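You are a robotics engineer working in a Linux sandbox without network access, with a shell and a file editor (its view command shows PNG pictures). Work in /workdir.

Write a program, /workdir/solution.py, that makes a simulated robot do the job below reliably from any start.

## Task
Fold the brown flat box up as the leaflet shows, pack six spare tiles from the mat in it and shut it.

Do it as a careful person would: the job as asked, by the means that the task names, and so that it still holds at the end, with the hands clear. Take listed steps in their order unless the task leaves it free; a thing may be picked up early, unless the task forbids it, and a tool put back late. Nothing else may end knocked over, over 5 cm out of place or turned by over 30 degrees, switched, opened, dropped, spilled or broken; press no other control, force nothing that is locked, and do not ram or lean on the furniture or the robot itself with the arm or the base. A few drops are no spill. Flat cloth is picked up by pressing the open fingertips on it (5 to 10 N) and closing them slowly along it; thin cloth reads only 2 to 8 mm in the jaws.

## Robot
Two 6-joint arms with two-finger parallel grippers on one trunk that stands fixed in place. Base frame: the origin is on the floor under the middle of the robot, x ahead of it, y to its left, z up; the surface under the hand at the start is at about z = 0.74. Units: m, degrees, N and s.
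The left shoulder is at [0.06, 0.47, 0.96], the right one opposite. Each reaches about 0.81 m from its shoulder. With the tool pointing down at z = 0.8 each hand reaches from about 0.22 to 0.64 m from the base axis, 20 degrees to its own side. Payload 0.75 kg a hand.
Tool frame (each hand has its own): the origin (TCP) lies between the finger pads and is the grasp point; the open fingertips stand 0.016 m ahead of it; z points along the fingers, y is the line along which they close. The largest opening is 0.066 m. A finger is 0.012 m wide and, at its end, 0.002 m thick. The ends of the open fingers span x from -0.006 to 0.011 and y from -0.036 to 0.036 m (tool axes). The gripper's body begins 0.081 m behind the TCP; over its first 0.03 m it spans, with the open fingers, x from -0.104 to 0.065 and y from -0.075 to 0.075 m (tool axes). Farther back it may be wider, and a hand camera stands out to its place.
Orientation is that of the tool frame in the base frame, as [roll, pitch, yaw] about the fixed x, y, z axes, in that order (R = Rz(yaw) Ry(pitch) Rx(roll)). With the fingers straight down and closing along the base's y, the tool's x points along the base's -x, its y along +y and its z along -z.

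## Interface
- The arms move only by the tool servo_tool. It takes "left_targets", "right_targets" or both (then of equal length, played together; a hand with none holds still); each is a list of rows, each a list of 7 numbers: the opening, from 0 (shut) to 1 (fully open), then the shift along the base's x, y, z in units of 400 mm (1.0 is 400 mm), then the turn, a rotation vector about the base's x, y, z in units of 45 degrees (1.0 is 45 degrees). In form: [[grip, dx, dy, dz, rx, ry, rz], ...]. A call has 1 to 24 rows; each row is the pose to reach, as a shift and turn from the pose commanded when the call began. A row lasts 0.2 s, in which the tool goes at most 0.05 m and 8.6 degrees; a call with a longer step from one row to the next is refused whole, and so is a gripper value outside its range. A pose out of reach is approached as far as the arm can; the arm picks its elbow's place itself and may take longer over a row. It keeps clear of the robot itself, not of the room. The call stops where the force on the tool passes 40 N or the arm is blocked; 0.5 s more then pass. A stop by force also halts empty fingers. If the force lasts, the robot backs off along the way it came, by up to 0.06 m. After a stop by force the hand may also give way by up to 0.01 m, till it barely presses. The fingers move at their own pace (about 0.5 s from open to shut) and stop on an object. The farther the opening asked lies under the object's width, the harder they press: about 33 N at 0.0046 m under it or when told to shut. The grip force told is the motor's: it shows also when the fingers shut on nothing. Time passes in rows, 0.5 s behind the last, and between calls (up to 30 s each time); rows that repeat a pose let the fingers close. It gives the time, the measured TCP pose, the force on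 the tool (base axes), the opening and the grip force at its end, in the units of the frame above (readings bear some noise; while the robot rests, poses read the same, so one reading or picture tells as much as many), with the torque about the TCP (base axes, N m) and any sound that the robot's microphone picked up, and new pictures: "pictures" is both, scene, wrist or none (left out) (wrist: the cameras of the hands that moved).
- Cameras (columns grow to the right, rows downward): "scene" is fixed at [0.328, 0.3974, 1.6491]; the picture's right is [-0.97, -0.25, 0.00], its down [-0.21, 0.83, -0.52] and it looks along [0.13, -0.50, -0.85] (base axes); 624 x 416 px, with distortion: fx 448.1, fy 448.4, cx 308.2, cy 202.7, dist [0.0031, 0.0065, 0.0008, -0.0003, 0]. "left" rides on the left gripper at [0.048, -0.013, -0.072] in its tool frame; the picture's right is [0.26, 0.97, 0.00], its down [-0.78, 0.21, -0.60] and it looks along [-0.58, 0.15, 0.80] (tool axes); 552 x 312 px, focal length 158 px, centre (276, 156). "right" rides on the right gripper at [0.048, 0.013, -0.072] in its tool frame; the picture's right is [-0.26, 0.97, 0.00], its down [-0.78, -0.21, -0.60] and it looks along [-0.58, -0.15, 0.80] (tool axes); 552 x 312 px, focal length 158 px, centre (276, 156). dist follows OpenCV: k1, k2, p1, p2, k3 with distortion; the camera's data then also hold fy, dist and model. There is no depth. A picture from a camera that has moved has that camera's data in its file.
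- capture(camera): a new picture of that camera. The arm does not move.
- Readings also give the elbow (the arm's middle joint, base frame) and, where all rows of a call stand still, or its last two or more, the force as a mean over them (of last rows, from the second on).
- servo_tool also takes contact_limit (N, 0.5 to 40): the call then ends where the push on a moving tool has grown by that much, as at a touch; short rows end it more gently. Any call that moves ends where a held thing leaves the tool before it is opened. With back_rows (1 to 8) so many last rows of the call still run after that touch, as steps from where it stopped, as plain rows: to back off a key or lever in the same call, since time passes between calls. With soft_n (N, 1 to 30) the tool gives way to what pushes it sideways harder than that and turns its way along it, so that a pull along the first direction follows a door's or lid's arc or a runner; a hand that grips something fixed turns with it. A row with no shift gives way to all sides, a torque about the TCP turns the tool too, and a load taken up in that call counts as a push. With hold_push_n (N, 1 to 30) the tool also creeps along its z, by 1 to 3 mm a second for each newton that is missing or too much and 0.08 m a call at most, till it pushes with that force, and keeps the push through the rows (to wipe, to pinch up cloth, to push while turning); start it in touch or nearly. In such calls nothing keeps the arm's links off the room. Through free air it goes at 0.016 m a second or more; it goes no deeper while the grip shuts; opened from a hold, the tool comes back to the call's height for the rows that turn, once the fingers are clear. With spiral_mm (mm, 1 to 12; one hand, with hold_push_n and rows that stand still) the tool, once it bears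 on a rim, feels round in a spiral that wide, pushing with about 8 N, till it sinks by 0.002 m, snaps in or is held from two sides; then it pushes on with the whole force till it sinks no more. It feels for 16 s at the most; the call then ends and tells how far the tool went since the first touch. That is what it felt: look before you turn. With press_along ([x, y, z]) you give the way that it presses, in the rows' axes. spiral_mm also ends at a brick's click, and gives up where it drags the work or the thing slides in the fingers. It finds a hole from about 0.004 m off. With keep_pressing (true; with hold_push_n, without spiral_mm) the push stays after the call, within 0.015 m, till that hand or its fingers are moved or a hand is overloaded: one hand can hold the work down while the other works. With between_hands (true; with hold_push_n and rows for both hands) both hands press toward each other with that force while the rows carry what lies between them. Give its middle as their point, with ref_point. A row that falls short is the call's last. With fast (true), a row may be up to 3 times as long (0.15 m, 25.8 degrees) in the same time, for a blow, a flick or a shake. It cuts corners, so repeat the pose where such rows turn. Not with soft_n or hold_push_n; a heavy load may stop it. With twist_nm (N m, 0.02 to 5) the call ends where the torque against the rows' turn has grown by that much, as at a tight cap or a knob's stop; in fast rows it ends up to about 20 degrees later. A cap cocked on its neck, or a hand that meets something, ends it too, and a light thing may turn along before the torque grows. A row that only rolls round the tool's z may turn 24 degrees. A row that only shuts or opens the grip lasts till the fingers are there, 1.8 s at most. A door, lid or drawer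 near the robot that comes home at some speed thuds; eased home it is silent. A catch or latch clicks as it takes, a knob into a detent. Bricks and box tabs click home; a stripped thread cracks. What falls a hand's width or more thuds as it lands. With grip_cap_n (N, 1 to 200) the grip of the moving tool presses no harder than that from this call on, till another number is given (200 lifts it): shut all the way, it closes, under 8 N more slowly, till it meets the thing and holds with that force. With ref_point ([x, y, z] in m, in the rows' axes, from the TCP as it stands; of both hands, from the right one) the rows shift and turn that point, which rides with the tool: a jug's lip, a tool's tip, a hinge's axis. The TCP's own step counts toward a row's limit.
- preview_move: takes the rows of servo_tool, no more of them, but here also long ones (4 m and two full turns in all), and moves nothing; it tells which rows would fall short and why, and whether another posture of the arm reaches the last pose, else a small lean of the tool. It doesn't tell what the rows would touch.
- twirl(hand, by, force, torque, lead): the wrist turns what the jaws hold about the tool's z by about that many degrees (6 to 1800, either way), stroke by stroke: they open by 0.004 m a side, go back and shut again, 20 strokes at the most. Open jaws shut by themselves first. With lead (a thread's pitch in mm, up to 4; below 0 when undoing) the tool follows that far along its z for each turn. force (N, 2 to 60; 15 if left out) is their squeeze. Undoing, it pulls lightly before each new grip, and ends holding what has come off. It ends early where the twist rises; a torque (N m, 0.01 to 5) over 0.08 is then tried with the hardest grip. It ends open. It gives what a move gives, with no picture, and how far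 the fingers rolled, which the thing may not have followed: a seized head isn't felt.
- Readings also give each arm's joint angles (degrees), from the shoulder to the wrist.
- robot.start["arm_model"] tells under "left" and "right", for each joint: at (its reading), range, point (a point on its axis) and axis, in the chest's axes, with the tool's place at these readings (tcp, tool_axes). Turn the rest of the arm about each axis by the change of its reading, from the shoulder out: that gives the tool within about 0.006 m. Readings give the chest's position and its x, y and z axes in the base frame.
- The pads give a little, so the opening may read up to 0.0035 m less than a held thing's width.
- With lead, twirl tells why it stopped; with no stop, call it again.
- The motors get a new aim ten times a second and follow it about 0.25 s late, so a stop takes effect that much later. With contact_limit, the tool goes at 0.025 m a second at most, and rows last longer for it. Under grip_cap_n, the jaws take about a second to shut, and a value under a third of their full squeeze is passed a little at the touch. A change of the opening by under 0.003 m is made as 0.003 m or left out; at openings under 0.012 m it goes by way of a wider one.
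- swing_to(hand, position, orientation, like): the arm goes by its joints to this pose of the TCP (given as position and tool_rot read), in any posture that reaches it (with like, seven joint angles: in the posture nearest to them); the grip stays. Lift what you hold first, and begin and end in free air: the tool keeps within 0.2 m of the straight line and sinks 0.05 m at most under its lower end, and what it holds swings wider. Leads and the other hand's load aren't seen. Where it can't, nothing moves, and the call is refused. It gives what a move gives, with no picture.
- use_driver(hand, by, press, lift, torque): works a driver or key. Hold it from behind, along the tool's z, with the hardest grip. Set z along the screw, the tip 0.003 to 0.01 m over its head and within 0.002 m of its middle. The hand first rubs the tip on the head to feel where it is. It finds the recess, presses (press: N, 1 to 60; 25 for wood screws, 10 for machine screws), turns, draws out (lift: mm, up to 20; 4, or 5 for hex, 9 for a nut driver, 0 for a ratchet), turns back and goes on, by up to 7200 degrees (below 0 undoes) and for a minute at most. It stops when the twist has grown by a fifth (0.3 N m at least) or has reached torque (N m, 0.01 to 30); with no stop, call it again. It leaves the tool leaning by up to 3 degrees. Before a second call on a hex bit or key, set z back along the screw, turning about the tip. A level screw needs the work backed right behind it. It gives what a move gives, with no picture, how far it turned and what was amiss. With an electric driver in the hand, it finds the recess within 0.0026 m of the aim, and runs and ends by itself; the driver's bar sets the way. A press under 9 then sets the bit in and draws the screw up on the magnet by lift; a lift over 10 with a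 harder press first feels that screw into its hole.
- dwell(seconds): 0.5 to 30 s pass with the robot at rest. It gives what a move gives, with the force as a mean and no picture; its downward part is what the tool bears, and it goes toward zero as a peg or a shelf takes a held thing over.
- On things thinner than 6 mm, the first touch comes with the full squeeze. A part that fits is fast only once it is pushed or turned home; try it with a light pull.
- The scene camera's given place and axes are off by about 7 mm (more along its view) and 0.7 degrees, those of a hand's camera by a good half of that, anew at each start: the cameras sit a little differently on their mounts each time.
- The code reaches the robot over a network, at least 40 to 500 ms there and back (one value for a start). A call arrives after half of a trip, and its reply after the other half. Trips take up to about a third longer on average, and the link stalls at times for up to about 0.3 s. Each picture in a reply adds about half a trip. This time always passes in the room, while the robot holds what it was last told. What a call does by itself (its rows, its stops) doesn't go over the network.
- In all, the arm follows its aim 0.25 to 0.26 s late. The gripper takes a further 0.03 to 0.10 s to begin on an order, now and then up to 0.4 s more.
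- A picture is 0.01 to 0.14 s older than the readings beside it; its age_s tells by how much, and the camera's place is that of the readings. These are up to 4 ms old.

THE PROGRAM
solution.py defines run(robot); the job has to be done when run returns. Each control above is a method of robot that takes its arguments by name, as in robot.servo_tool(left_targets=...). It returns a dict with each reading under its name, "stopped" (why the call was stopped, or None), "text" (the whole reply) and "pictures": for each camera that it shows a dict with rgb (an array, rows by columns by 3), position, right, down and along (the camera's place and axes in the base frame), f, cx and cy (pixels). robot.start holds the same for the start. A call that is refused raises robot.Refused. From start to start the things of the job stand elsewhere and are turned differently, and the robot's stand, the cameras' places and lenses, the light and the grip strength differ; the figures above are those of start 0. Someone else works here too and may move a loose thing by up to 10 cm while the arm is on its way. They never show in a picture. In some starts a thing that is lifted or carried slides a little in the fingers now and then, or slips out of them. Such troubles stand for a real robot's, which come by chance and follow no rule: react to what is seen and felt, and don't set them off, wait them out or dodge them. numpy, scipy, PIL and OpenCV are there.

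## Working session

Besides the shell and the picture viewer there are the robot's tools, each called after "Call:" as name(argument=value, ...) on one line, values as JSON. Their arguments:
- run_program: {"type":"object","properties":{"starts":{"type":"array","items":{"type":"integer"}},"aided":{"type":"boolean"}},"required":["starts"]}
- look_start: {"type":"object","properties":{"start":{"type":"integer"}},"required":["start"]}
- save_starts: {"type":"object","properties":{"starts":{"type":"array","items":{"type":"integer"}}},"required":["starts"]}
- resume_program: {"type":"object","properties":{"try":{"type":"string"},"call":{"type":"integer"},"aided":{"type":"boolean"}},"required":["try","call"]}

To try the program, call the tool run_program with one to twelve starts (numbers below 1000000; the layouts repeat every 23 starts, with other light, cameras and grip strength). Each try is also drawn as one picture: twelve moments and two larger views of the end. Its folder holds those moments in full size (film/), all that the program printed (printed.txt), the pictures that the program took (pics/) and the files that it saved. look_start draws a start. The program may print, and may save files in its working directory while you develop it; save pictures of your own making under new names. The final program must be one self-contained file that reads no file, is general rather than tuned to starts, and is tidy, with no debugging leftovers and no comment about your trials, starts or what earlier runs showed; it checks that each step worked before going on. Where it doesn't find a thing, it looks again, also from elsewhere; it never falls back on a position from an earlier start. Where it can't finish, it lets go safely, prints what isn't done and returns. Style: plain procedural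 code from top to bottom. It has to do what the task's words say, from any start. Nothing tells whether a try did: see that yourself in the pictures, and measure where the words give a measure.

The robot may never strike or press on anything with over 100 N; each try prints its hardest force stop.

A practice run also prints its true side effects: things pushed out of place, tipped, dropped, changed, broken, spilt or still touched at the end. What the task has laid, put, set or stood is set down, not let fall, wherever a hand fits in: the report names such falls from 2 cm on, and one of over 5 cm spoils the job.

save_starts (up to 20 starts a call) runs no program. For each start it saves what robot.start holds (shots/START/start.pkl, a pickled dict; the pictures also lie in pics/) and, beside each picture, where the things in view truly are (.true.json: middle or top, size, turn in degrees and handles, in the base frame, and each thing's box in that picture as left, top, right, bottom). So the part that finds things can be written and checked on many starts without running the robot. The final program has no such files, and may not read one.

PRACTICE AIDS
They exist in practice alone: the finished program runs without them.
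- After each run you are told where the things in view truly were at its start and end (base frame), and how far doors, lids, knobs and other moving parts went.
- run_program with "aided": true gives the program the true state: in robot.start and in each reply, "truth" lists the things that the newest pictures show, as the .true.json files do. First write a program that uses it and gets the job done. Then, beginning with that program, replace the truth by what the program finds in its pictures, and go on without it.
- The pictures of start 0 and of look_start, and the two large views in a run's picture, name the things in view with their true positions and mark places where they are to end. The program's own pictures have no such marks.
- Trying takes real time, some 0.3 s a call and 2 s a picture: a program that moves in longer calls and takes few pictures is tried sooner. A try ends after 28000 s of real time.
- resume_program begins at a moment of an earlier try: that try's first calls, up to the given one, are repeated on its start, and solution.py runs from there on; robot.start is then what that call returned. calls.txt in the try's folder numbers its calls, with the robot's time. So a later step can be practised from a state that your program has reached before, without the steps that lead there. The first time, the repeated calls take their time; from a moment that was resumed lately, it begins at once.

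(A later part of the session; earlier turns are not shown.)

```bash
cd /workdir; cat src/a_vis.py src/b_rig.py
```

```text
import cv2
import numpy as np
from scipy.ndimage import gaussian_filter1d
from scipy.spatial.transform import Rotation

MM = 0.001
THICK = 3.0


def turn(vector):
    return Rotation.from_rotvec(np.radians(vector)).as_matrix()


def frame(place=(0, 0, 0), axes=None):
    T = np.eye(4)
    T[:3, 3] = place
    if axes is not None:
        T[:3, :3] = axes
    return T


def apply(T, points):
    return np.asarray(points) @ T[:3, :3].T + T[:3, 3]


def mirrored(half):
    return half + [(-x, y) for x, y in half[::-1]]


# name: parent, hinge point, hinge axis, outline (mm, on the flat blank)
PANELS = {
    'base': (None, None, None, mirrored([(101.5, -74), (101.5, 74)])),
    'front': ('base', (0, -74), (-1, 0), mirrored([(101.5, -117.2), (101.5, -74)])),
    'rim': ('front', (0, -117.2), (-1, 0), mirrored([(97.5, -124), (97.5, -117.2)])),
    'inner': ('rim', (0, -124), (-1, 0), mirrored([(95.5, -165), (97.5, -124)])),
    'back': ('base', (0, 74), (1, 0), mirrored([(101.5, 74), (101.5, 117.3)])),
    'lid': ('back', (0, 117.3), (1, 0), mirrored([(96.9, 117.3), (96.9, 255.3)])),
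    'tuck': ('lid', (0, 255.3), (1, 0), mirrored([(93, 255.3), (81, 289.5)])),
}
for _s, _n in ((1, 'R'), (-1, 'L')):
    for _k, _p, _at, _ax, _o in (
            ('side', 'base', (101.5, 0), (0, -_s), [(101.5, -70.7), (145, -70.7), (145, 70.7), (101.5, 70.7)]),
            ('fear', 'side' + _n, (124, -70.7), (-1, 0), [(104.7, -125), (133, -125), (142, -107), (142, -70.7), (104.7, -70.7)]),
            ('bear', 'side' + _n, (124, 70.7), (1, 0), [(105, 70.7), (143.5, 70.7), (143.5, 101), (133, 120.5), (105, 120.5)]),
            ('wing', 'lid', (96.9, 186), (0, -_s), [(96.9, 123), (105, 126.5), (115, 137), (124.5, 152), (130, 163), (130, 235), (96.9, 249)])):
        PANELS[_k + _n] = (_p, (_s * _at[0], _at[1]), _ax, [(_s * x, y) for x, y in _o][::_s])
NAMES = list(PANELS)


def panel_frames(angles):
    """Each panel's frame in the box frame (mm; origin on the table under the middle of the base)."""
    out = {}
    for name, (parent, at, axis, _) in PANELS.items():
        if parent is None:
            out[name] = frame((0, 0, THICK / 2))
        else:
            R = turn(np.array([*axis, 0.0]) * angles.get(name, 0.0))
            out[name] = out[parent] @ frame(np.array([*at, 0]) - R @ [*at, 0], R)
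    return out


def on_hinge(name, point):
    parent, at, axis, outline = PANELS[name]
    if parent is None:
        return False
    along = np.array(outline) @ axis
    off = (np.array(outline) - at) @ (axis[1], -axis[0])
    span = along[np.abs(off) < 0.1]
    return abs((point - at) @ (axis[1], -axis[0])) < 0.1 and span.min() <= point @ axis <= span.max()


def build_pieces(length=14.0):
    rows = []
    for index, (name, (parent, at, axis, outline)) in enumerate(PANELS.items()):
        corners = np.array(outline, float)
        for a, b in zip(corners, np.roll(corners, -1, 0)):
            size = np.linalg.norm(b - a)
            count = int(round(size / length))
            for k in range(count):
                middle = a + (b - a) * (k + 0.5) / count
                if any(on_hinge(c, middle) for c in PANELS if PANELS[c][0] == name):
                    continue
                way = (b - a) / size
                rows.append([index, on_hinge(name, middle), *middle, *way, 0.4 * size / count])
    return np.array(rows)


PIECES = build_pieces()


def project(picture, local):
    """Pixels of points given in the camera's frame."""
    depth = np.maximum(local[..., 2], 1e-3)
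    x, y = local[..., 0] / depth, local[..., 1] / depth
    if picture.get('dist') is not None:
        k1, k2, p1, p2, k3 = picture['dist']
        r = np.minimum(x * x + y * y, 2.0)
        s = 1 + k1 * r + k2 * r * r + k3 * r ** 3
        x, y = x * s + 2 * p1 * x * y + p2 * (r + 2 * x * x), y * s + p1 * (r + 2 * y * y) + 2 * p2 * x * y
    return np.stack([picture['cx'] + picture['f'] * x, picture['cy'] + picture.get('fy', picture['f']) * y], -1) - 0.5


def camera_frame(picture):
    axes = Rotation.from_matrix(np.c_[picture['right'], picture['down'], picture['along']]).as_matrix()
    return frame(np.array(picture['position']) / MM, axes)


def prepare(picture):
    """Log colours, and where the picture shows something other than the black robot."""
    rgb = picture['rgb'].astype(np.float32)
    soft = cv2.GaussianBlur(rgb, (0, 0), 1.2) + 3
    grey, warmth = soft.mean(2), np.log(soft[..., 0] / soft[..., 2])
    bright = np.percentile(grey, 85)
    dark = (grey < 0.45 * bright) & (warmth < min(np.median(warmth[grey < np.percentile(grey, 12)]), 0.45) + 0.2)
    dark = cv2.dilate(cv2.morphologyEx(dark.astype(np.uint8), cv2.MORPH_OPEN, np.ones((7, 7), np.uint8)), np.ones((7, 7), np.uint8))
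    return np.dstack([np.log(rgb + 10), 1.0 - dark]).astype(np.float32)


def hidden(points, eye, frames):
    """Which points (box frame) lie behind a panel as seen from the eye."""
    out = np.zeros(len(points), bool)
    for name, T in frames.items():
        back = np.linalg.inv(T)
        p, e = apply(back, points), apply(back, eye)
        crossing = (p[:, 2] * e[2] < 0) & (np.abs(p[:, 2]) > 2.2)
        hit = p[:, :2] + (e[:2] - p[:, :2]) * (p[:, 2] / np.where(crossing, p[:, 2] - e[2], 1))[:, None]
        corners = np.array(PANELS[name][3], float)
        ways = np.roll(corners, -1, 0) - corners
        ways /= np.linalg.norm(ways, axis=1)[:, None]
        inside = ways[:, 0] * (hit[:, None, 1] - corners[:, 1]) - ways[:, 1] * (hit[:, None, 0] - corners[:, 0])
        out |= crossing & (inside > -2).all(1)
    return out


def line_evidence(picture, image, view, angles, reach):
    """For each visible piece of a crease or edge: how much the picture looks like it, at offsets across it."""
    frames = panel_frames(angles)
    eye = np.linalg.inv(view)[:3, 3]
    index = PIECES[:, 0].astype(int)
    T = np.array([frames[n] for n in NAMES])[index]
    crease = PIECES[:, 1] > 0
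    zeros = np.zeros(len(PIECES))
    flat = np.c_[PIECES[:, 2:4], zeros]
    middle = np.einsum('nij,nj->ni', T[:, :3, :3], flat) + T[:, :3, 3]
    way = np.einsum('nij,nj->ni', T[:, :3, :2], PIECES[:, 4:6])
    up = T[:, :3, 2]
    outward = np.cross(way, up)
    sight = eye - middle
    distance = np.linalg.norm(sight, axis=1)
    sight /= distance[:, None]
    facing = np.sign((sight * up).sum(1))
    pixels = lambda p: project(picture, apply(view, p))
    centre = pixels(middle)
    along = pixels(middle + way) - centre
    across = along[:, ::-1] * (1, -1) / np.maximum(np.linalg.norm(along, axis=1), 1e-9)[:, None]
    spread = ((pixels(middle + outward) - centre) * across).sum(1)
    across *= np.where(spread < 0, -1, 1)[:, None]
    spread = np.abs(spread)
    rim = np.abs(((pixels(middle + up) - centre) * across).sum(1)) * THICK * ((sight * outward).sum(1) > 0)
    band = ~crease & (rim > 0.8)
    flat[:, 2] = np.where(band, 0, facing * THICK / 2)
    middle = middle + up * flat[:, 2:]
    centre = pixels(middle)
    depth = apply(view, middle)[:, 2]
    height, width = image.shape[:2]
    keep = ((depth > 15) & (centre[:, 0] > 3) & (centre[:, 0] < width - 4) & (centre[:, 1] > 3) & (centre[:, 1] < height - 4)
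            & ~hidden(middle, eye, frames) & (band | (spread > 0.25)))
    step = np.maximum(0.5, 0.5 * picture['f'] / np.maximum(depth, 15))
    half = int(reach / 0.5) + 12
    offsets = np.arange(-half, half + 1)
    grid = (centre[keep, None, None] + along[keep, None, None] * (PIECES[keep, 6, None] * np.linspace(-1, 1, 9))[:, None, :, None]
            + across[keep, None, None] * (step[keep, None] * offsets)[:, :, None, None]).astype(np.float32)
    if not keep.any():
        return None
    strips = cv2.remap(image, grid.reshape(len(grid), -1, 2), None, cv2.INTER_LINEAR).reshape(len(grid), -1, 9, 4).mean(2)
    scores = []
    for strip, is_crease, is_band, px, wide, thick in zip(strips, crease[keep], band[keep], step[keep], spread[keep], rim[keep]):
        grey = strip[:, :3].mean(1)
        if is_crease:
            sigma = max(1.9 * wide, 1.0) / px
            score = gaussian_filter1d(grey, sigma, order=2, truncate=6) * sigma ** 2 / 0.02
        elif is_band:
            sigma = max(0.5 * thick, 0.8) / px
            score = gaussian_filter1d(grey, sigma, order=2, truncate=6) * sigma ** 2 / 0.08
        else:
            sigma = max(0.9 / px, 1.0)
            score = np.linalg.norm(gaussian_filter1d(strip[:, :3], sigma, axis=0, order=1), axis=1) * sigma / 0.08
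        seen = cv2.erode(strip[:, 3:], np.ones((2 * int(2 * sigma) + 1, 1), np.uint8))[:, 0] > 0.99
        score = np.maximum(score, 0)
        scores.append(np.where(seen, score / np.sqrt(1 + score ** 2), np.nan))
    return dict(index=index[keep], flat=flat[keep], centre=centre[keep], across=across[keep], step=step[keep],
                score=np.array(scores), offsets=offsets, crease=crease[keep], band=band[keep])


def piece_offsets(picture, view, angles, found):
    frames = panel_frames(angles)
    T = np.array([view @ frames[n] for n in NAMES])[found['index']]
    local = np.einsum('nij,nj->ni', T[:, :3, :3], found['flat']) + T[:, :3, 3]
    return ((project(picture, local) - found['centre']) * found['across']).sum(1) / found['step']


def fit_lines(picture, image, model, covariance, reach=24.0):
    """The parameters (prior: zero mean, this covariance) at which model(parameters) = (view, angles) suits the picture best."""
    count = len(covariance)
    prior = np.linalg.inv(covariance)
    x = np.zeros(count)
    rng = np.random.default_rng(0)
    for stage, span in enumerate((reach, min(reach, 10.0), 4.0)):
        found = line_evidence(picture, image, *model(x), span)
        if found is None:
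            return None
        steps = 0.02 * np.sqrt(np.diag(covariance))
        J = np.array([piece_offsets(picture, *model(x + e), found) / e.sum() for e in np.diag(steps)]).T
        offsets, seen = found['offsets'], ~np.isnan(found['score'])
        score = np.where(seen, found['score'], 0.15)
        rows = np.arange(len(J))
        tries = np.zeros((1, count))
        for blur in ((7, 5, 3, 2), (4, 2.5, 1.5), (1.5, 1))[stage]:
            smooth = gaussian_filter1d(score, blur, axis=1, mode='constant', cval=0.15)
            smooth = smooth - gaussian_filter1d(score, 3 * blur + 4, axis=1, mode='constant', cval=0.15) * 0.7
            local = np.linalg.inv(prior + J.T @ J / len(J) * count / (2.0 * blur) ** 2)
            if stage == 0 and len(tries) == 1:
                tries = rng.multivariate_normal(-x, 1.5 * covariance, 4000)
            for _ in range(3):
                tries = np.vstack([tries, tries[rng.integers(len(tries), size=1200)]
                                   + rng.multivariate_normal(np.zeros(count), local, 1200) * rng.uniform(0.2, 1, (1200, 1))])
                at = np.clip(np.rint(tries @ J.T).astype(int) - offsets[0], 0, len(offsets) - 1)
                value = smooth[rows, at].sum(1) - 0.12 * np.einsum('ni,ij,nj->n', tries + x, prior, tries + x)
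                tries = tries[np.argsort(-value)[:40 if stage == 0 else 12]]
        dx = tries[0]
        if stage == 2:
            for width in (3, 2.5, 2, 2):
                belief = np.where(seen, score, 0) ** 4 * np.exp(-0.5 * ((offsets - (J @ dx)[:, None]) / width) ** 2)
                mass = belief.sum(1)
                peak = (belief * offsets).sum(1) / (mass + 1e-9)
                weight = mass / (mass + 0.15) / 1.5 ** 2
                information = (J.T * weight) @ J
                dx = np.linalg.solve(prior + information, (J.T * weight) @ peak - prior @ x)
        x = x + dx
    at = np.clip(np.rint(J @ dx).astype(int) - offsets[0], 0, len(offsets) - 1)
    usable = seen[rows, at]
    return dict(x=x, information=information, spread=np.linalg.inv(prior + information), used=int(usable.sum()),
                quality=float(score[rows, at][usable].mean()) if usable.any() else 0.0, found=found, hit=np.where(usable, score[rows, at], np.nan),
                residual=(peak - J @ dx), weight=weight)


# ---------------------------------------------------------------- arms
from types import SimpleNamespace

HANDS = ('left', 'right')
JOINTS = [0, 1, 3, 4, 5, 6]
FULL_GAP = 66.0
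TABLE = 740.0
TIP = np.array([2.8, 0, 16.0])
DOWN = np.diag([-1.0, 1, -1])
# How far the tool trails its command: per joint by friction, by the hand's weight and by chance, then a fixed offset.
TRAIL = {'left': [0.18, 1.35, 0.55, 0.17, 0.22, 0.17, 0, -0.2, -0.1, -0.7, 0, 0] + [0] * 6 + [0, 0, -5, -0.4, 0.9, 0],
         'right': [0.2, 1.05, 0.5, 0.2, 0.25, 0.3, 0, -0.3, -0.1, -0.65, 0, 0] + [0] * 6 + [0, 0, -11, 1.3, 0.9, 0]}
TRAIL_SPREAD = np.array([0.04, 0.15, 0.08, 0.05, 0.05, 0.06, 0, 0.2, 0.2, 0.2, 0.4, 0] + [0.08, 0.2, 0.25, 0.2, 0.2, 0.2] + [1.5, 1.5, 4, 0.3, 0.3, 0.3])
CHANCE = np.arange(12, 18)
PLATFORM = (180.0, 840.0)
HULL = np.array([(x * w, y * h, z) for x in (-1, 1) for y in (-1, 1) for w, h, z in ((5, 36, 16), (22, 56, -25), (22, 62, -70), (35, 75, -100), (40, 40, -190))]
                + [(-104, y, z) for y in (-25, 25) for z in (-85, -125)])
STIFFNESS = np.array([200, 220, 250, 40, 80, 12.0])


class Unfinished(Exception):
    pass


def rotvec(R):
    return np.degrees(Rotation.from_matrix(R).as_rotvec())


def unit(v):
    v = np.asarray(v, float)
    return v / np.linalg.norm(v)


def difference(A, B):
    """Shift and turn that take pose B to pose A."""
    return np.r_[A[:3, 3] - B[:3, 3], rotvec(A[:3, :3] @ B[:3, :3].T)]


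def moved(T, step):
    step = np.r_[step, 0, 0, 0]
    return frame(T[:3, 3] + step[:3], turn(step[3:6]) @ T[:3, :3])


def forward(arm, q):
    """The tool's pose, the Jacobian (per radian) and the joints' places."""
    R, t, points, axes = np.eye(3), np.zeros(3), [], []
    for point, axis, spin in zip(arm.points, arm.axes, turn(arm.axes * (q - arm.at)[:, None])):
        points.append(R @ point + t)
        axes.append(R @ axis)
        t, R = t + R @ (point - spin @ point), R @ spin
    T = frame(t, R) @ arm.tool
    points, axes = np.array(points), np.array(axes)
    return T, np.vstack([np.cross(axes, T[:3, 3] - points).T, axes.T]), points


def inverse(arm, T, q, rounds=25):
    """Joint angles near q for this pose, and by how many mm they miss it."""
    weight = np.array([1, 1, 1, 200, 200, 200.0])
    for _ in range(rounds):
        now, J, _ = forward(arm, q)
        miss = difference(T, now) * [1, 1, 1, *np.radians(weight[3:])]
        if np.abs(miss).max() < 0.01:
            break
        J = J * weight[:, None]
        step = np.linalg.solve(J.T @ J + 10 * np.eye(6), J.T @ miss)
        q = np.clip(q + np.degrees(step * min(1, 0.5 / np.abs(step).max())), *arm.limits.T)
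    return q, np.linalg.norm(miss)


def posture(arm, T):
    """Elbow-up joint angles for this pose, and by how many mm they miss it."""
    reach = T[:3, 3] - 190 * T[:3, 2] - arm.points[1]
    swing = np.degrees(np.arctan2(-np.sign(arm.points[1][1]) * reach[1], reach[0]))
    best = None
    for roll in (0, 120, -120):
        q, miss = inverse(arm, T, np.array([swing, 35, 90, 0, 55, roll]), 40)
< truncated lines 323-348 >
...:
    state = rig.state if state is None else state
    return rig.arms[hand].q + state[SLOT[hand, 'joints']] + state[SLOT[hand, 'play']]


def true_pose(rig, hand, state=None):
    return forward(rig.arms[hand], true_joints(rig, hand, state))[0]


# ---------------------------------------------------------------- what is known about the box and the robot's errors
FOLDS = NAMES[1:]
PLAY = np.array([0.12, 0.15, 0.15, 0.3, 0.35, 0.3])
SLOT = {'box': np.arange(6), 'folds': 6 + np.arange(len(FOLDS))}
for _key in [(_h, _k) for _h in HANDS for _k in ('joints', 'play', 'mount')] + [('scene', 'mount')]:
    SLOT[_key] = max(_v.max() for _v in SLOT.values()) + 1 + np.arange(6)
SLOT.update({_n: 6 + _i for _i, _n in enumerate(FOLDS)})


def drift(state, cov, slot, kept, spread):
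    state[slot] *= kept
    cov[slot] *= kept
    cov[:, slot] *= kept
    cov[slot, slot] += (1 - kept ** 2) * np.square(spread)


def believe(rig, name, value, spread):
    drift(rig.state, rig.cov, SLOT[name], 0.0, spread)
    rig.state[SLOT[name]] = value


def doubt(rig, name, spread):
    rig.cov[SLOT[name], SLOT[name]] += np.square(spread)


def box_pose(rig, state=None):
    b = (rig.state if state is None else state)[SLOT['box']]
    return frame(b[:3], turn([b[3], b[4], 0]) @ turn([0, 0, b[5]]))


def fold_angles(rig):
    return dict(zip(FOLDS, rig.state[SLOT['folds']]))


def set_up(robot):
    start = robot.start
    size = SLOT['scene', 'mount'][-1] + 1
    rig = SimpleNamespace(robot=robot, arms={}, state=np.zeros(size), cov=np.zeros((size, size)), mounts={})
    chest = frame(np.array(start['chest position']) / MM, Rotation.from_matrix(np.array(start['chest axes']).T).as_matrix())
    for hand in HANDS:
        model = start['arm_model'][hand]
        axes = np.array(model['axis'])[JOINTS] @ chest[:3, :3].T
        rig.arms[hand] = SimpleNamespace(
            at=np.array(model['at'])[JOINTS], limits=np.array(model['range'])[JOINTS],
            points=apply(chest, np.array(model['point'])[JOINTS] / MM), axes=axes / np.linalg.norm(axes, axis=1)[:, None],
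            tool=chest @ frame(np.array(model['tcp']) / MM, Rotation.from_matrix(np.array(model['tool_axes']).T).as_matrix()),
            command=read_pose(start, hand), grip=min(FULL_GAP, start[hand + '_finger_gap'] / MM), lag=np.zeros(6),
            trail=np.array(TRAIL[hand], float), trail_cov=np.diag(TRAIL_SPREAD ** 2))
        believe(rig, (hand, 'joints'), 0, [0.6, 0.6, 0.6, 2, 2, 2.5])
        believe(rig, (hand, 'play'), 0, PLAY)
        believe(rig, (hand, 'mount'), 0, [3.5, 3.5, 3.5, 0.3, 0.3, 0.3])
        rig.mounts[hand] = np.linalg.inv(read_pose(start, hand)) @ camera_frame(start['pictures'][hand])
    rig.mounts['scene'] = camera_frame(start['pictures']['scene'])
    believe(rig, ('scene', 'mount'), 0, [7, 7, 12, 0.6, 0.6, 0.6])
    believe(rig, 'folds', 0, 0.01)
    take_reply(rig, start)
    for arm in rig.arms.values():
        arm.aim = arm.q
    return rig


def camera_pose(rig, camera, state=None):
    state = rig.state if state is None else state
    mount = moved(rig.mounts[camera], state[SLOT[camera, 'mount']])
    return mount if camera == 'scene' else true_pose(rig, camera, state) @ mount


def update(rig, H, x, spread):
    """Take in that H @ state has turned out to be off by x, with this remaining covariance."""
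    before = H @ rig.cov @ H.T + 1e-9 * np.eye(len(H))
    gain = np.linalg.solve(before, H @ rig.cov).T
    rig.state += gain @ x
    rig.cov -= gain @ (before - spread) @ gain.T
    rig.cov = (rig.cov + rig.cov.T) / 2


def finger_outline(gap):
    """Points on the outline of the fingers' ends as a hand camera sees them, and the outline's way there."""
    back = np.linspace(2, 26, 9)[:, None]
    edges = [([7.54, gap / 2 + 2.66, 16.2] + back * [0.21, 0.4, -1], [0.21, 0.4, -1]),
             ([-1.91, gap / 2, 16.2] + back * [-0.35, 0.09, -1], [0.35, -0.09, 1]),
             (np.linspace([0, gap / 2, 16.2], [5.5, gap / 2, 16.2], 4), [1, 0, 0])]
    points = np.vstack([p for p, _ in edges])
    ways = np.vstack([np.tile(w, (len(p), 1)) for p, w in edges])
    return np.vstack([points, points * [1, -1, 1]]), np.vstack([ways, ways * [-1, 1, -1]])


def sample(image, pixels):
    grid = pixels.astype(np.float32).reshape(len(pixels), -1, 2)
    return cv2.remap(image, grid, None, cv2.INTER_LINEAR).reshape(pixels.shape[:-1] + image.shape[2:])


def see_fingers(rig, hand, picture):
    """Finds how the hand camera sits, from the outline of the open fingers."""
    slot = SLOT[hand, 'mount']
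    points, ways = finger_outline(rig.arms[hand].gap)
    pixels = lambda x, p=points: project(picture, apply(np.linalg.inv(moved(rig.mounts[hand], rig.state[slot] + x)), p))
    along = pixels(0, points + ways) - pixels(0)
    inward = along[:, ::-1] * [-1, 1] / np.linalg.norm(along, axis=1)[:, None]
    grey = cv2.GaussianBlur(picture['rgb'].astype(np.float32).mean(2), (0, 0), 0.7)
    soft = cv2.GaussianBlur(np.log(grey + 10), (0, 0), 1.3)
    shifts = np.stack(np.meshgrid(np.arange(-25, 26), np.arange(-25, 26)), -1).reshape(-1, 1, 2)
    guesses = [pixels(np.r_[rig.mounts[hand][:3, 2] * d, 0, 0, 0]) + shifts for d in range(-12, 13, 3)]
    values = [np.minimum(sample(soft, g - 2 * inward) - sample(soft, g + 2 * inward), 0.7).mean(1) for g in guesses]
    level, shift = np.unravel_index(np.argmax(values), np.shape(values))
    if values[level][shift] < 0.3:
        return False
    guess, x = guesses[level][shift], np.zeros(6)
    prior = np.linalg.inv(rig.cov[np.ix_(slot, slot)])
    offsets = np.arange(-5, 5.1, 0.25)
    for first in (True, False, False):
        slope = -np.gradient(sample(grey, guess[:, None] + inward[:, None] * offsets[:, None]), axis=1)
        peak = np.maximum(slope - 0.5 * slope.max(1, keepdims=True), 0)
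        edge = guess + inward * ((peak * offsets).sum(1) / (peak.sum(1) + 1e-9))[:, None]
        clear = slope.max(1) > 3
        for k in range(6):
            miss = ((edge - pixels(x)) * inward).sum(1)
            J = np.array([((pixels(x + 0.01 * e) - pixels(x)) * inward).sum(1) / 0.01 for e in np.eye(6)]).T
            weight = clear / 0.4 ** 2 / (1 if first and k == 0 else 1 + (miss / 0.5) ** 2)
            spread = np.linalg.inv(prior + (J.T * weight) @ J)
            x = x + spread @ ((J.T * weight) @ miss - prior @ x)
        guess = pixels(x)
    if (clear & (np.abs(miss) < 0.6)).mean() < 0.7:
        return False
    update(rig, np.eye(len(rig.state))[slot], x, spread)
    return True


def see_box(rig, camera, picture, least=0.35):
    """Fits the box's pose and fold angles to a picture. Returns the fit, or None if the picture does not suit."""
    seen_from = lambda state: np.linalg.inv(box_pose(rig, state)) @ camera_pose(rig, camera, state)
    eye = seen_from(rig.state)
    loose = [name for name in FOLDS if rig.cov[SLOT[name], SLOT[name]] > 0.05]
    H = np.zeros((6 + len(loose), len(rig.state)))
    own = [SLOT[camera, part] for part in (('mount',) if camera == 'scene' else ('joints', 'play', 'mount'))]
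    for k in np.concatenate([SLOT['box']] + own):
        H[:6, k] = difference(seen_from(rig.state + 0.01 * np.eye(len(rig.state))[k]), eye) / 0.01
    for row, name in enumerate(loose):
        H[6 + row, SLOT[name]] = 1
    angles = fold_angles(rig)

    def model(x):
        return np.linalg.inv(moved(eye, x[:6])), {**angles, **{name: angles[name] + d for name, d in zip(loose, x[6:])}}

    fit = fit_lines(picture, prepare(picture), model, H @ rig.cov @ H.T + 1e-6 * np.eye(len(H)))
    if fit is None or fit['used'] < 12 or fit['quality'] < least:
        return None
    update(rig, H, fit['x'], fit['spread'])
    return fit


def look(rig, camera):
    reply = rig.robot.capture(camera=camera)
    return reply['pictures'][camera]


# ---------------------------------------------------------------- motion
def send(rig, rows, **options):
    """Plays rows of (commanded pose, opening in mm) for one or both hands. False if the call was cut short."""
    count = len(next(iter(rows.values())))
    for first in range(0, count, 22):
        targets = {}
        for hand, steps in rows.items():
            arm = rig.arms[hand]
            part = steps[first:first + 22]
            targets[hand + '_targets'] = [[float(np.clip(gap / FULL_GAP, 0, 1)), *(difference(T, arm.command) / [400, 400, 400, 45, 45, 45]).tolist()]
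                                          for T, gap in part]
            arm.command, arm.grip = part[-1]
        reply = rig.robot.servo_tool(**targets, **options)
        take_reply(rig, reply)
        if reply['stopped'] or 'out of reach' in reply['text']:
            for hand, arm in rig.arms.items():
                if hand in rows or reply['stopped']:
                    arm.command, arm.aim = arm.read, arm.q
                    drift(arm.trail, arm.trail_cov, np.arange(18, 24), 0.0, [8, 8, 8, 1.5, 1.5, 1.5])
            return False
    return True


def trail_terms(arm, q):
    T, J, points = forward(arm, q)
    weight = (np.cross(apply(T, (0, 0, -110)) - points, (0, 0, -0.01)) * J[3:].T).sum(1)
    J[:3] = np.radians(J[:3])
    offset = np.eye(6)
    offset[3:, 3:] = T[:3, :3]
    return T, np.hstack([J * arm.lag, J * weight, J, offset])


def bent(T, J, force, at):
    """How far the command has to lie beyond the tool for it to push with this force at this point of it."""
    torque = np.degrees(J[:3]).T @ force + J[3:].T @ np.cross(T[:3, :3] @ at, force)
    return J @ np.degrees(torque * MM / STIFFNESS)


def learn_trail(arm):
    """After a move through free air: learns from how far the tool came to rest off its command."""
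    T, H = trail_terms(arm, arm.q)
    J = H[:, CHANCE]
    noise = 0.05 + np.where(arm.change * arm.lag > 0.1, 0, 0.25 * arm.trail[:6])
    gain = np.linalg.solve(H @ arm.trail_cov @ H.T + (J * noise ** 2) @ J.T + 0.01 * np.eye(6), H @ arm.trail_cov).T
    arm.trail = arm.trail + gain @ (difference(arm.command, T) - H @ arm.trail)
    arm.trail_cov = arm.trail_cov - gain @ H @ arm.trail_cov + np.diag(np.isin(np.arange(24), CHANCE) * 0.04 ** 2)
    arm.aim = arm.q


def play(rig, paths, rest=0, push={}, **options):
    """Plays rows of (motor angles to reach, opening), commanding ahead by each joint's friction and sag."""
    rows = {}
    for hand, path in paths.items():
        arm = rig.arms[hand]
        rows[hand] = []
        for q, gap in path:
            arm.lag = np.clip(arm.lag + (q - arm.aim) / 0.08, -1, 1)
            arm.aim = q
            T, H = trail_terms(arm, q)
            ahead = H @ arm.trail
            if hand in push:
                force, at = push[hand]
                give = bent(T, H[:, CHANCE], unit(force), at)
                parts = unit(force) @ H[:3, CHANCE] * arm.trail[:6]
                ahead += give * (np.linalg.norm(force) + (np.abs(parts).sum() - parts @ arm.lag) / (give[:3] @ unit(force)))
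            rows[hand].append((moved(T, ahead), gap))
    count = len(rows[hand])
    fine = {hand: [] for hand in rows}
    for k in range(count):
        last = {hand: fine[hand][-1] if k else (rig.arms[hand].command, rig.arms[hand].grip) for hand in rows}
        steps = {hand: difference(rows[hand][k][0], last[hand][0]) for hand in rows}
        parts = int(max(np.ceil(max(np.linalg.norm(d[:3]) / 48, np.linalg.norm(d[3:]) / 8.4, 1)) for d in steps.values()))
        for hand in rows:
            fine[hand] += [(moved(last[hand][0], steps[hand] * (j + 1) / parts), rows[hand][k][1]) for j in range(parts)]
    return send(rig, {hand: steps + steps[-1:] * rest for hand, steps in fine.items()}, **options)


def joint_error(rig, hand):
    return true_joints(rig, hand) - rig.arms[hand].q


def aimed_pose(rig, hand):
    return forward(rig.arms[hand], rig.arms[hand].aim + joint_error(rig, hand))[0]


def glide(rig, keys, pace=(15, 5), **options):
    """Moves the hands on straight lines through keys: for each hand a list of (true pose, opening or None)."""
    now = {hand: (aimed_pose(rig, hand), rig.arms[hand].grip, rig.arms[hand].aim + joint_error(rig, hand)) for hand in keys}
    paths = {hand: [] for hand in keys}
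    for k in range(len(next(iter(keys.values())))):
        steps = {hand: difference(keys[hand][k][0], now[hand][0]) for hand in keys}
        count = int(max(np.ceil(max(np.linalg.norm(d[:3]) / pace[0], np.linalg.norm(d[3:]) / pace[1], 1)) for d in steps.values()))
        for hand in keys:
            (T, gap, q), (goal, new_gap) = now[hand], keys[hand][k]
            new_gap = gap if new_gap is None else new_gap
            for j in range(1, count + 1):
                q, miss = inverse(rig.arms[hand], moved(T, steps[hand] * j / count), q)
                if miss > 8:
                    raise Unfinished('the %s hand cannot reach the work' % hand)
                paths[hand].append((q - joint_error(rig, hand), gap + (new_gap - gap) * j / count))
            now[hand] = goal, new_gap, q
    return play(rig, paths, **options)


def go(rig, hand, T, gap=None, **options):
    return glide(rig, {hand: [(T, gap)]}, **options)


def swing(rig, hand, T, gap=None):
    """Moves through free air by the joints."""
    arm = rig.arms[hand]
    goal, miss = posture(arm, T)
    if miss > 8:
        raise Unfinished('the %s hand cannot reach the work' % hand)
    goal = goal - joint_error(rig, hand)
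    count = int(max(2, np.ceil(np.abs((goal - arm.aim) / [4, 4, 4, 6, 6, 7]).max())))
    return play(rig, {hand: [(arm.aim + (goal - arm.aim) * k / count, arm.grip if gap is None else gap) for k in range(1, count + 1)]})


def settle(rig, hand, T, within=1.2, rounds=3):
    """In free air: corrects the command till the tool is truly at this pose."""
    arm = rig.arms[hand]
    for _ in range(rounds):
        learn_trail(arm)
        miss = difference(T, true_pose(rig, hand))
        if np.linalg.norm(miss[:3]) < within and np.linalg.norm(miss[3:]) < 0.6 * within:
            break
        go(rig, hand, T)


def strain(arm, poses, q=None):
    """How ill a path suits the arm: 0 is easy, 1 is barely possible."""
    q, miss = posture(arm, poses[0]) if q is None else inverse(arm, poses[0], q)
    worst = miss
    for A, B in zip(poses[:1] + poses, poses):
        step = difference(B, A)
        count = int(max(np.linalg.norm(step[:3]) / 40, np.linalg.norm(step[3:]) / 10)) + 1
        for k in range(1, count + 1):
            if worst > 3:
                return worst
            T = moved(A, step * k / count)
            new, miss = inverse(arm, T, q)
            hull = apply(T, HULL)
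            miss = max(miss, 1 + np.minimum(PLATFORM[0] - hull[:, 0], PLATFORM[1] - hull[:, 2]).max() / 15)
            room = np.minimum(new - arm.limits[:, 0], arm.limits[:, 1] - new)
            whirl = np.abs(new - q)[3:].max() / max(np.linalg.norm(step[3:]) / count, np.linalg.norm(step[:3]) / count / 4, 1)
            worst, q = max(worst, miss, (6 / (room + 0.1)).max(), whirl / 5), new
    return worst
```

```bash
cd /workdir; sed -n 76,112p src/b_rig.py; cat src/c_job.py
```

```text
    best = None
    for roll in (0, 120, -120):
        q, miss = inverse(arm, T, np.array([swing, 35, 90, 0, 55, roll]), 40)
        miss += max(0, abs(q[3]) - 120)
        if best is None or miss < best[1]:
            best = q, miss
        if miss < 0.1:
            break
    return best


def read_pose(reply, hand):
    return frame(np.array(reply[hand + '_position']) / MM, Rotation.from_euler('xyz', reply[hand + '_tool_rot'], degrees=True).as_matrix())


def take_reply(rig, reply):
    rig.reply = reply
    for hand, arm in rig.arms.items():
        arm.read = read_pose(reply, hand)
        q = inverse(arm, arm.read, np.array(reply[hand + '_joint angles'])[JOINTS], 3)[0]
        change = q - getattr(arm, 'q', q)
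        arm.q, arm.change, arm.gap = q, change, reply[hand + '_finger_gap'] / MM
        arm.force = np.array(reply[hand + '_force'])
        kept = np.exp(-np.linalg.norm(change * [1, 1, 1, 1, 1, 0.5]) / 25)
        drift(rig.state, rig.cov, SLOT[hand, 'play'], kept, PLAY)
        drift(arm.trail, arm.trail_cov, CHANCE, kept, TRAIL_SPREAD[CHANCE])


def true_joints(rig, hand, state=None):
    state = rig.state if state is None else state
    return rig.arms[hand].q + state[SLOT[hand, 'joints']] + state[SLOT[hand, 'play']]


def true_pose(rig, hand, state=None):
    return forward(rig.arms[hand], true_joints(rig, hand, state))[0]




# ---------------------------------------------------------------- poses and looks
CAMERA_SIDE = (1, -1)


def tool_pose(point, z, y, at=TIP):
    z = unit(z)
    y = unit(np.asarray(y, float) - z * (z @ y))
    R = np.c_[np.cross(y, z), y, z]
    return frame(np.asarray(point, float) - R @ at, R)


def hinge_frame(rig, name):
    """Origin on the middle of the hinge, x along the flap as it lies flat, z up from the panel that carries it."""
    parent, at, axis, _ = PANELS[name]
    out = np.array([-axis[1], axis[0], 0.0])
    return box_pose(rig) @ panel_frames(fold_angles(rig))[parent] @ frame([*at, 0], np.c_[out, np.cross([0, 0, 1], out), [0, 0, 1]])


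def across(x, z, axis, flip, gap=0, y=0, skew=0):
    """A hand that closes across a hinge, in the hinge's frame: inner fingertip at x, y, z; at axis 90 upright, over 90 leaning inward."""
    a = np.radians(axis)
    closing = flip * np.array([-np.sin(a), 0, np.cos(a)])
    return tool_pose([x, y, z], turn(closing * flip * skew) @ [-np.cos(a), 0, -np.sin(a)], closing, TIP + [0, flip * gap / 2, 0])


def fingertip(rig, hand, side=0):
    return apply(true_pose(rig, hand), TIP + [0, side * rig.arms[hand].gap / 2, 0])


def angle_of(rig, name):
    return rig.state[SLOT[name]]


def set_after(angle):
    """Where a crease comes to rest after it has been bent this far."""
    return 0.585 * max(0, angle - 11.6)


def inspect(rig, hand, shift=3, twist=1.5, **folds):
    """Looks at the box, which may have moved by about this much, with the hand's camera; failing that, with the others too."""
    doubt(rig, 'box', [shift, shift, 0, 0, 0, twist])
    for name, spread in folds.items():
        doubt(rig, name, spread)
    for camera in (hand, 'scene', hand):
        if observe(rig, camera) and camera == hand:
            return
        doubt(rig, 'box', [2 * shift, 2 * shift, 0, 0, 0, 2 * twist])
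    raise Unfinished('the box was lost from sight')


def travel(rig, hand, T, gap=None, clear=75):
    """Goes to a pose by way of free air above the work."""
    now = aimed_pose(rig, hand)
    rise = [max(0, TABLE + clear - apply(P, [TIP + [0, 33, 0], TIP - [0, 33, 0]])[:, 2].min()) for P in (now, T)]
    if rise[0] > 3:
        go(rig, hand, moved(now, [0, 0, rise[0]]), pace=(25, 5))
    swing(rig, hand, moved(T, [0, 0, rise[1]]), gap)
    if rise[1] > 3:
        learn_trail(rig.arms[hand])
        go(rig, hand, T)
    settle(rig, hand, T, rounds=2)


def place(rig, hand, T, gap=None):
    go(rig, hand, T, gap)
    settle(rig, hand, T, rounds=2)


def easiest(rig, hand, options, path):
    return min(options, key=lambda option: strain(rig.arms[hand], path(option)))


# ---------------------------------------------------------------- sliding the box
def carry_along(rig, before, after):
    """The box has gone along with a hand."""
    B = after @ np.linalg.inv(before) @ box_pose(rig)
    slot = SLOT['box']
    rig.state[slot[:2]] = B[:2, 3]
    rig.state[slot[5]] += rotvec(after[:3, :3] @ before[:3, :3].T)[2]


def flat_pose(spot):
    return frame([spot[0], spot[1], TABLE], turn([0, 0, spot[2]]))


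def way_to(rig, goal):
    now = rig.state[SLOT['box']][[0, 1, 5]]
    way = np.array(goal, float) - now
    way[2] = (way[2] + 180) % 360 - 180
    return now, way


def drag_box(rig, goal):
    """Presses two fingertips on the base and drags the blank, unturned, till its middle is at goal."""
    for _ in range(4):
        now, way = way_to(rig, [*goal, 0])
        if np.linalg.norm(way[:2]) < 10:
            return
        grip = easiest(rig, 'right', [tool_pose([0, 0, THICK], [0, 0, -1], turn([0, 0, a]) @ [1, 0, 0]) for a in range(0, 360, 90)],
                       lambda G: [box_pose(rig) @ G, moved(box_pose(rig) @ G, [*way[:2], 0])])
        travel(rig, 'right', moved(box_pose(rig) @ grip, [0, 0, 70]), 66)
        inspect(rig, 'right')
        start, push = box_pose(rig) @ grip, {'right': ([0, 0, -10], TIP)}
        place(rig, 'right', moved(start, [0, 0, 6]))
        go(rig, 'right', start, push=push, rest=1)
        before, end = true_pose(rig, 'right'), moved(start, [*way_to(rig, [*goal, 0])[1][:2], 0])
        go(rig, 'right', end, pace=(10, 4), push=push)
        carry_along(rig, before, true_pose(rig, 'right'))
        go(rig, 'right', moved(end, [0, 0, 70]))
        inspect(rig, 'right', 3 + 0.05 * np.linalg.norm(way[:2]), 3)
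        note(rig, 'right', 'dragged')
    raise Unfinished('the blank would not slide to its place')


def move_box(rig, goal, side='sideR', via=()):
    """Pinches a raised side and slides the box to goal: x, y and yaw."""
    for _ in range(3):
        now, way = way_to(rig, goal)
        if np.linalg.norm(way[:2]) < 10 and abs(way[2]) < 4:
            return
        spots = [now + way_to(rig, spot)[1] for spot in (*via, goal)]
        grip = easiest(rig, 'right', [tool_pose([*PANELS[side][1], 15], [0, 0, -1], [flip, 0, 0]) for flip in CAMERA_SIDE],
                       lambda G: [flat_pose(spot) @ G for spot in (now, *spots)])
        travel(rig, 'right', moved(box_pose(rig) @ grip, [0, 0, 55]), 62)
        inspect(rig, 'right')
        place(rig, 'right', box_pose(rig) @ grip)
        glide(rig, {'right': [(box_pose(rig) @ grip, gap) for gap in (45, 30, 15, 0)]}, rest=2, grip_cap_n=20)
        before, spots = true_pose(rig, 'right'), [way_to(rig, goal)[0]] + spots
        path = [a + (b - a) * part for a, b in zip(spots, spots[1:]) for part in np.linspace(0, 1, 2 + int(abs(b[2] - a[2]) / 15))[1:]]
        glide(rig, {'right': [(flat_pose(spot) @ grip, 0) for spot in path]}, pace=(10, 4))
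        carry_along(rig, before, true_pose(rig, 'right'))
        end = flat_pose(path[-1]) @ grip
        glide(rig, {'right': [(end, 20), (end, 40), (end, 62), (end, 62), (moved(end, [0, 0, 55]), 62)]})
        inspect(rig, 'right', 5, 4, **{side: 3})
        note(rig, 'right', 'moved')
        via = ()
    raise Unfinished('the box would not slide to its place')


# ---------------------------------------------------------------- creases
def lever(rig, hinge, stance, inset, keys, pace=(5, 2.5), **options):
    """With the right hand's inner fingertip pressing inside the hinge, goes through keys of (axis, expected gap, opening asked)."""
    flip, skew = stance
    poses = [(hinge @ across(-inset, 1.5, axis, flip, gap, skew=skew * max(0, axis - 95) / 37), asked) for axis, gap, asked in keys]
    glide(rig, {'right': poses}, pace=pace, rest=1, push={'right': ([0, 0, -14], TIP + [0, flip * rig.arms['right'].gap / 2, 0])}, **options)


def stroke(rig, hinge, stance, inset, length, angle, axes, squeeze):
    """Shuts the jaws on a flap's edge, leans the hand through these axes and lets go. Returns where the flap should come to rest."""
    arm, span = rig.arms['right'], inset + length * np.cos(np.radians(angle))
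    lever(rig, hinge, stance, inset, [(axes[0], FULL_GAP, FULL_GAP)], grip_cap_n=squeeze)
    lever(rig, hinge, stance, inset, [(axes[0], span, span - 8), (axes[0], span, 0)])
    note(rig, 'right', 'shut')
    for axis in axes[1:]:
        lever(rig, hinge, stance, inset, [(axis, max(0, arm.gap - (1 if axis < 100 else 4)), 0)])
        if arm.gap < 2:
            break
    note(rig, 'right', 'top')
    tried, a = np.radians(np.arange(0, 170)), np.radians(axis)
    gaps = np.where(tried < a, inset * np.sin(a) + length * np.sin(a - np.maximum(tried, a - np.pi / 2)) + 2, inset * np.sin(tried) / np.cos(tried - a))
    reached = 0 if arm.gap < 2 else np.argmin(np.abs(gaps - arm.gap))
    lever(rig, hinge, stance, inset, [(axis - 2, arm.gap, arm.gap), (axis - 8, FULL_GAP, FULL_GAP), (92, FULL_GAP, FULL_GAP)], pace=(4, 4))
    return max(angle, set_after(reached))


def crease_flap(rig, name, length, wanted, top=134):
    """With one fingertip inside a hinge and the other at the flap's edge, levers the flap up, stroke by stroke,
    till the jaws can shut on it and fold it so far over that it comes to rest at the wanted angle."""
    home = hinge_frame(rig, name)
    stance = easiest(rig, 'right', [(flip, skew) for skew in (0, 20, -20) for flip in CAMERA_SIDE],
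                     lambda s: [home @ across(-20, 0, axis, s[0], 40, skew=s[1] * (axis - 95) / 37) for axis in (90, top)])
    last_inset = max(12, (length * np.sin(np.radians(wanted / 0.585 + 11.6 - top)) + 3) / np.sin(np.radians(top)))
    pose = lambda inset, z, axis=90: hinge_frame(rig, name) @ across(-inset, z, axis, stance[0], FULL_GAP)
    travel(rig, 'right', pose(12, 70), FULL_GAP)
    inspect(rig, 'right')
    for _ in range(7):
        angle = angle_of(rig, name)
        if angle > wanted - 5:
            return
        inset = min(last_inset, FULL_GAP - 8 - length * np.cos(np.radians(angle)))
        axis = 87 if angle < 8 else 90
        place(rig, 'right', pose(inset, 20, axis), FULL_GAP)
        inspect(rig, 'right', 1, 0.5)
        place(rig, 'right', pose(inset, 7, axis))
        hinge = hinge_frame(rig, name)
        if angle < 8:
            angle = stroke(rig, hinge, stance, inset, length, angle, (87, 96, 107), 12)
        if angle > 4:
            angle = stroke(rig, hinge, stance, inset, length, angle, (90, 98, 110, 122, top), 7)
        go(rig, 'right', pose(inset, 55))
        believe(rig, name, angle, 7)
        inspect(rig, 'right', 4, 3, **({'inner': 3} if name == 'rim' else {}))
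        note(rig, 'right', 'rest')
        if inset == last_inset and angle_of(rig, name) > 60:
            last_inset += 0.9 * (wanted - angle_of(rig, name))
    raise Unfinished('the %s would not take a crease' % name)


def crease_ear(rig, name):
    """Pinches an ear from above and rolls it in round its hinge."""
    sx, sy = (1 if name[-1] == 'R' else -1), (1 if name[0] == 'b' else -1)
    side = PANELS[name][0]
    pose = lambda roll, z, flip: (box_pose(rig) @ frame([sx * 101.5, sy * 70.7, z], turn([0, 0, sx * sy * roll]))
                                  @ tool_pose([0, sy * 26, 0], [0, 0, -1], [flip, 0, 0]))
    flip = easiest(rig, 'right', CAMERA_SIDE, lambda f: [pose(roll, 15, f) for roll in (0, 60, 122)])
    for _ in range(3):
        start = 0.8 * max(0, angle_of(rig, name))
        travel(rig, 'right', pose(start, 70, flip), 62)
        inspect(rig, 'right')
        place(rig, 'right', pose(start, 15, flip))
        glide(rig, {'right': [(pose(start, 15, flip), gap) for gap in (45, 30, 15, 0)]}, rest=2, grip_cap_n=15)
        note(rig, 'right', 'pinched')
        glide(rig, {'right': [(pose(roll, 14, flip), 0) for roll in np.linspace(start, 122, 9)[1:]]}, pace=(10, 7), rest=1)
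        note(rig, 'right', 'rolled')
        glide(rig, {'right': [(pose(roll, 15, flip), gap) for roll, gap in ((100, 0), (80, 0), (62, 0), (62, 25), (62, 55))]}, pace=(10, 7), rest=1)
        go(rig, 'right', pose(62, 75, flip))
        believe(rig, name, 58, 10)
        inspect(rig, 'right', 5, 3, **{side: 3})
        note(rig, 'right', 'rest')
        if angle_of(rig, name) > 48:
            return
    raise Unfinished('an ear would not take a crease')


# ---------------------------------------------------------------- the front wall
def hold_base(rig, spot=(0, 30)):
    """The right hand presses on the base, leaning away from the front. Returns its pose on the box."""
    lean = np.array([0, -0.6, -1])
    grip = easiest(rig, 'right', [tool_pose([*spot, THICK], lean, [0, flip, 0]) for flip in CAMERA_SIDE], lambda G: [box_pose(rig) @ G])
    travel(rig, 'right', moved(box_pose(rig) @ grip, [0, 0, 65]), 0)
    place(rig, 'right', moved(box_pose(rig) @ grip, [0, 0, 6]))
    go(rig, 'right', box_pose(rig) @ grip, push={'right': ([0, 0, -10], TIP)}, rest=1)
    return grip


def let_go(rig, hand, gap=None, rise=70):
    if gap is not None:
        go(rig, hand, aimed_pose(rig, hand), gap, rest=3)
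    go(rig, hand, moved(aimed_pose(rig, hand), [0, 0, rise]))


def crease_front(rig):
    """While the right hand holds the base, the left pinches the raised inner wall and lifts the front wall by it,
    then gets a finger under the front wall and pushes it upright."""
    lift = [(43.2 * np.cos(a) + 21 * np.cos(b), 43.2 * np.sin(a) + 21 * np.sin(b), np.degrees(b), 0)
            for a, b in np.radians([(0, 46), (20, 50), (40, 54), (58, 58)])]
    strokes = [([(70, 6, 46, 66), (60, 13, 46, 66), (60, 13, 46, 25), lift[0], lift[0]], None),
               (lift[1:], (-3, 0, 3)),
               ([(*lift[-1][:3], 30), (*lift[-1][:3], 66), (66, 28, 50, 66), (64, 7, 46, 66), (34, 7, 46, 66)], None),
               ([(16, 24, 48, 66), (3, 32, 50, 66), (-7, 33, 50, 66)], (-5, 0, 0)),
               ([(30, 24, 48, 66), (70, 28, 48, 66)], None)]
    pose = lambda x, z, axis, gap, stance: hinge_frame(rig, 'front') @ across(x, z, axis, stance[0], -gap, skew=stance[1])
    stance = easiest(rig, 'left', [(flip, skew) for skew in (0, 20, -20) for flip in (-1, 1)],
                     lambda s: [pose(*key, s) for keys, _ in strokes for key in keys])
    hold_base(rig)
    for _ in range(4):
        travel(rig, 'left', pose(95, 55, 50, 66, stance), FULL_GAP, clear=55)
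        inspect(rig, 'left')
        note(rig, 'left', 'seen')
        if angle_of(rig, 'front') > 40:
            let_go(rig, 'right')
            return
        place(rig, 'left', pose(104, 6, 46, 66, stance))
        for keys, force in strokes:
            push = {'left': (hinge_frame(rig, 'front')[:3, :3] @ force, TIP)} if force else {}
            glide(rig, {'left': [(pose(*key, stance), key[3]) for key in keys]}, pace=(6, 4), push=push, grip_cap_n=15, rest=2)
            look(rig, 'left'); note(rig, 'left', 'up')
        believe(rig, 'front', 48, 12)
        for name, spread in dict(inner=4, rim=12, fearL=8, fearR=8, sideL=5, sideR=5).items():
            doubt(rig, name, spread)
    raise Unfinished('the front wall would not rise')


def hold_side(rig):
    """The right hand takes the right side by its whole height, holds it upright and presses the base down."""
    grip = easiest(rig, 'right', [tool_pose([101.5, 0, THICK], [0, 0, -1], [flip, 0, 0]) for flip in CAMERA_SIDE], lambda G: [box_pose(rig) @ G])
    travel(rig, 'right', moved(box_pose(rig) @ grip, [0, 0, 67]), 62)
    inspect(rig, 'right')
    place(rig, 'right', moved(box_pose(rig) @ grip, [0, 0, 8]))
    glide(rig, {'right': [(moved(box_pose(rig) @ grip, [0, 0, 6]), gap) for gap in (45, 30, 15, 0)]}, rest=2, grip_cap_n=35)
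    go(rig, 'right', true_pose(rig, 'right'), push={'right': ([0, 0, -10], TIP)}, rest=1)
    believe(rig, 'sideR', 90, 2)


def at_corner(x, out, z, lean, roll, gap, flip):
    """The left hand at the left front corner, leaning to the left, in the box's frame. One fingertip is x left of the middle, out before
    the front hinge and z high; the other lies to its left at roll 0 and before it at roll 90."""
    along = turn([0, -lean, 0]) @ [0, 0, -1]
    return tool_pose([-x, -74 - out, z], along, flip * turn(-along * roll) @ turn([0, -lean, 0]) @ [-1, 0, 0], TIP - [0, flip * gap / 2, 0])
```

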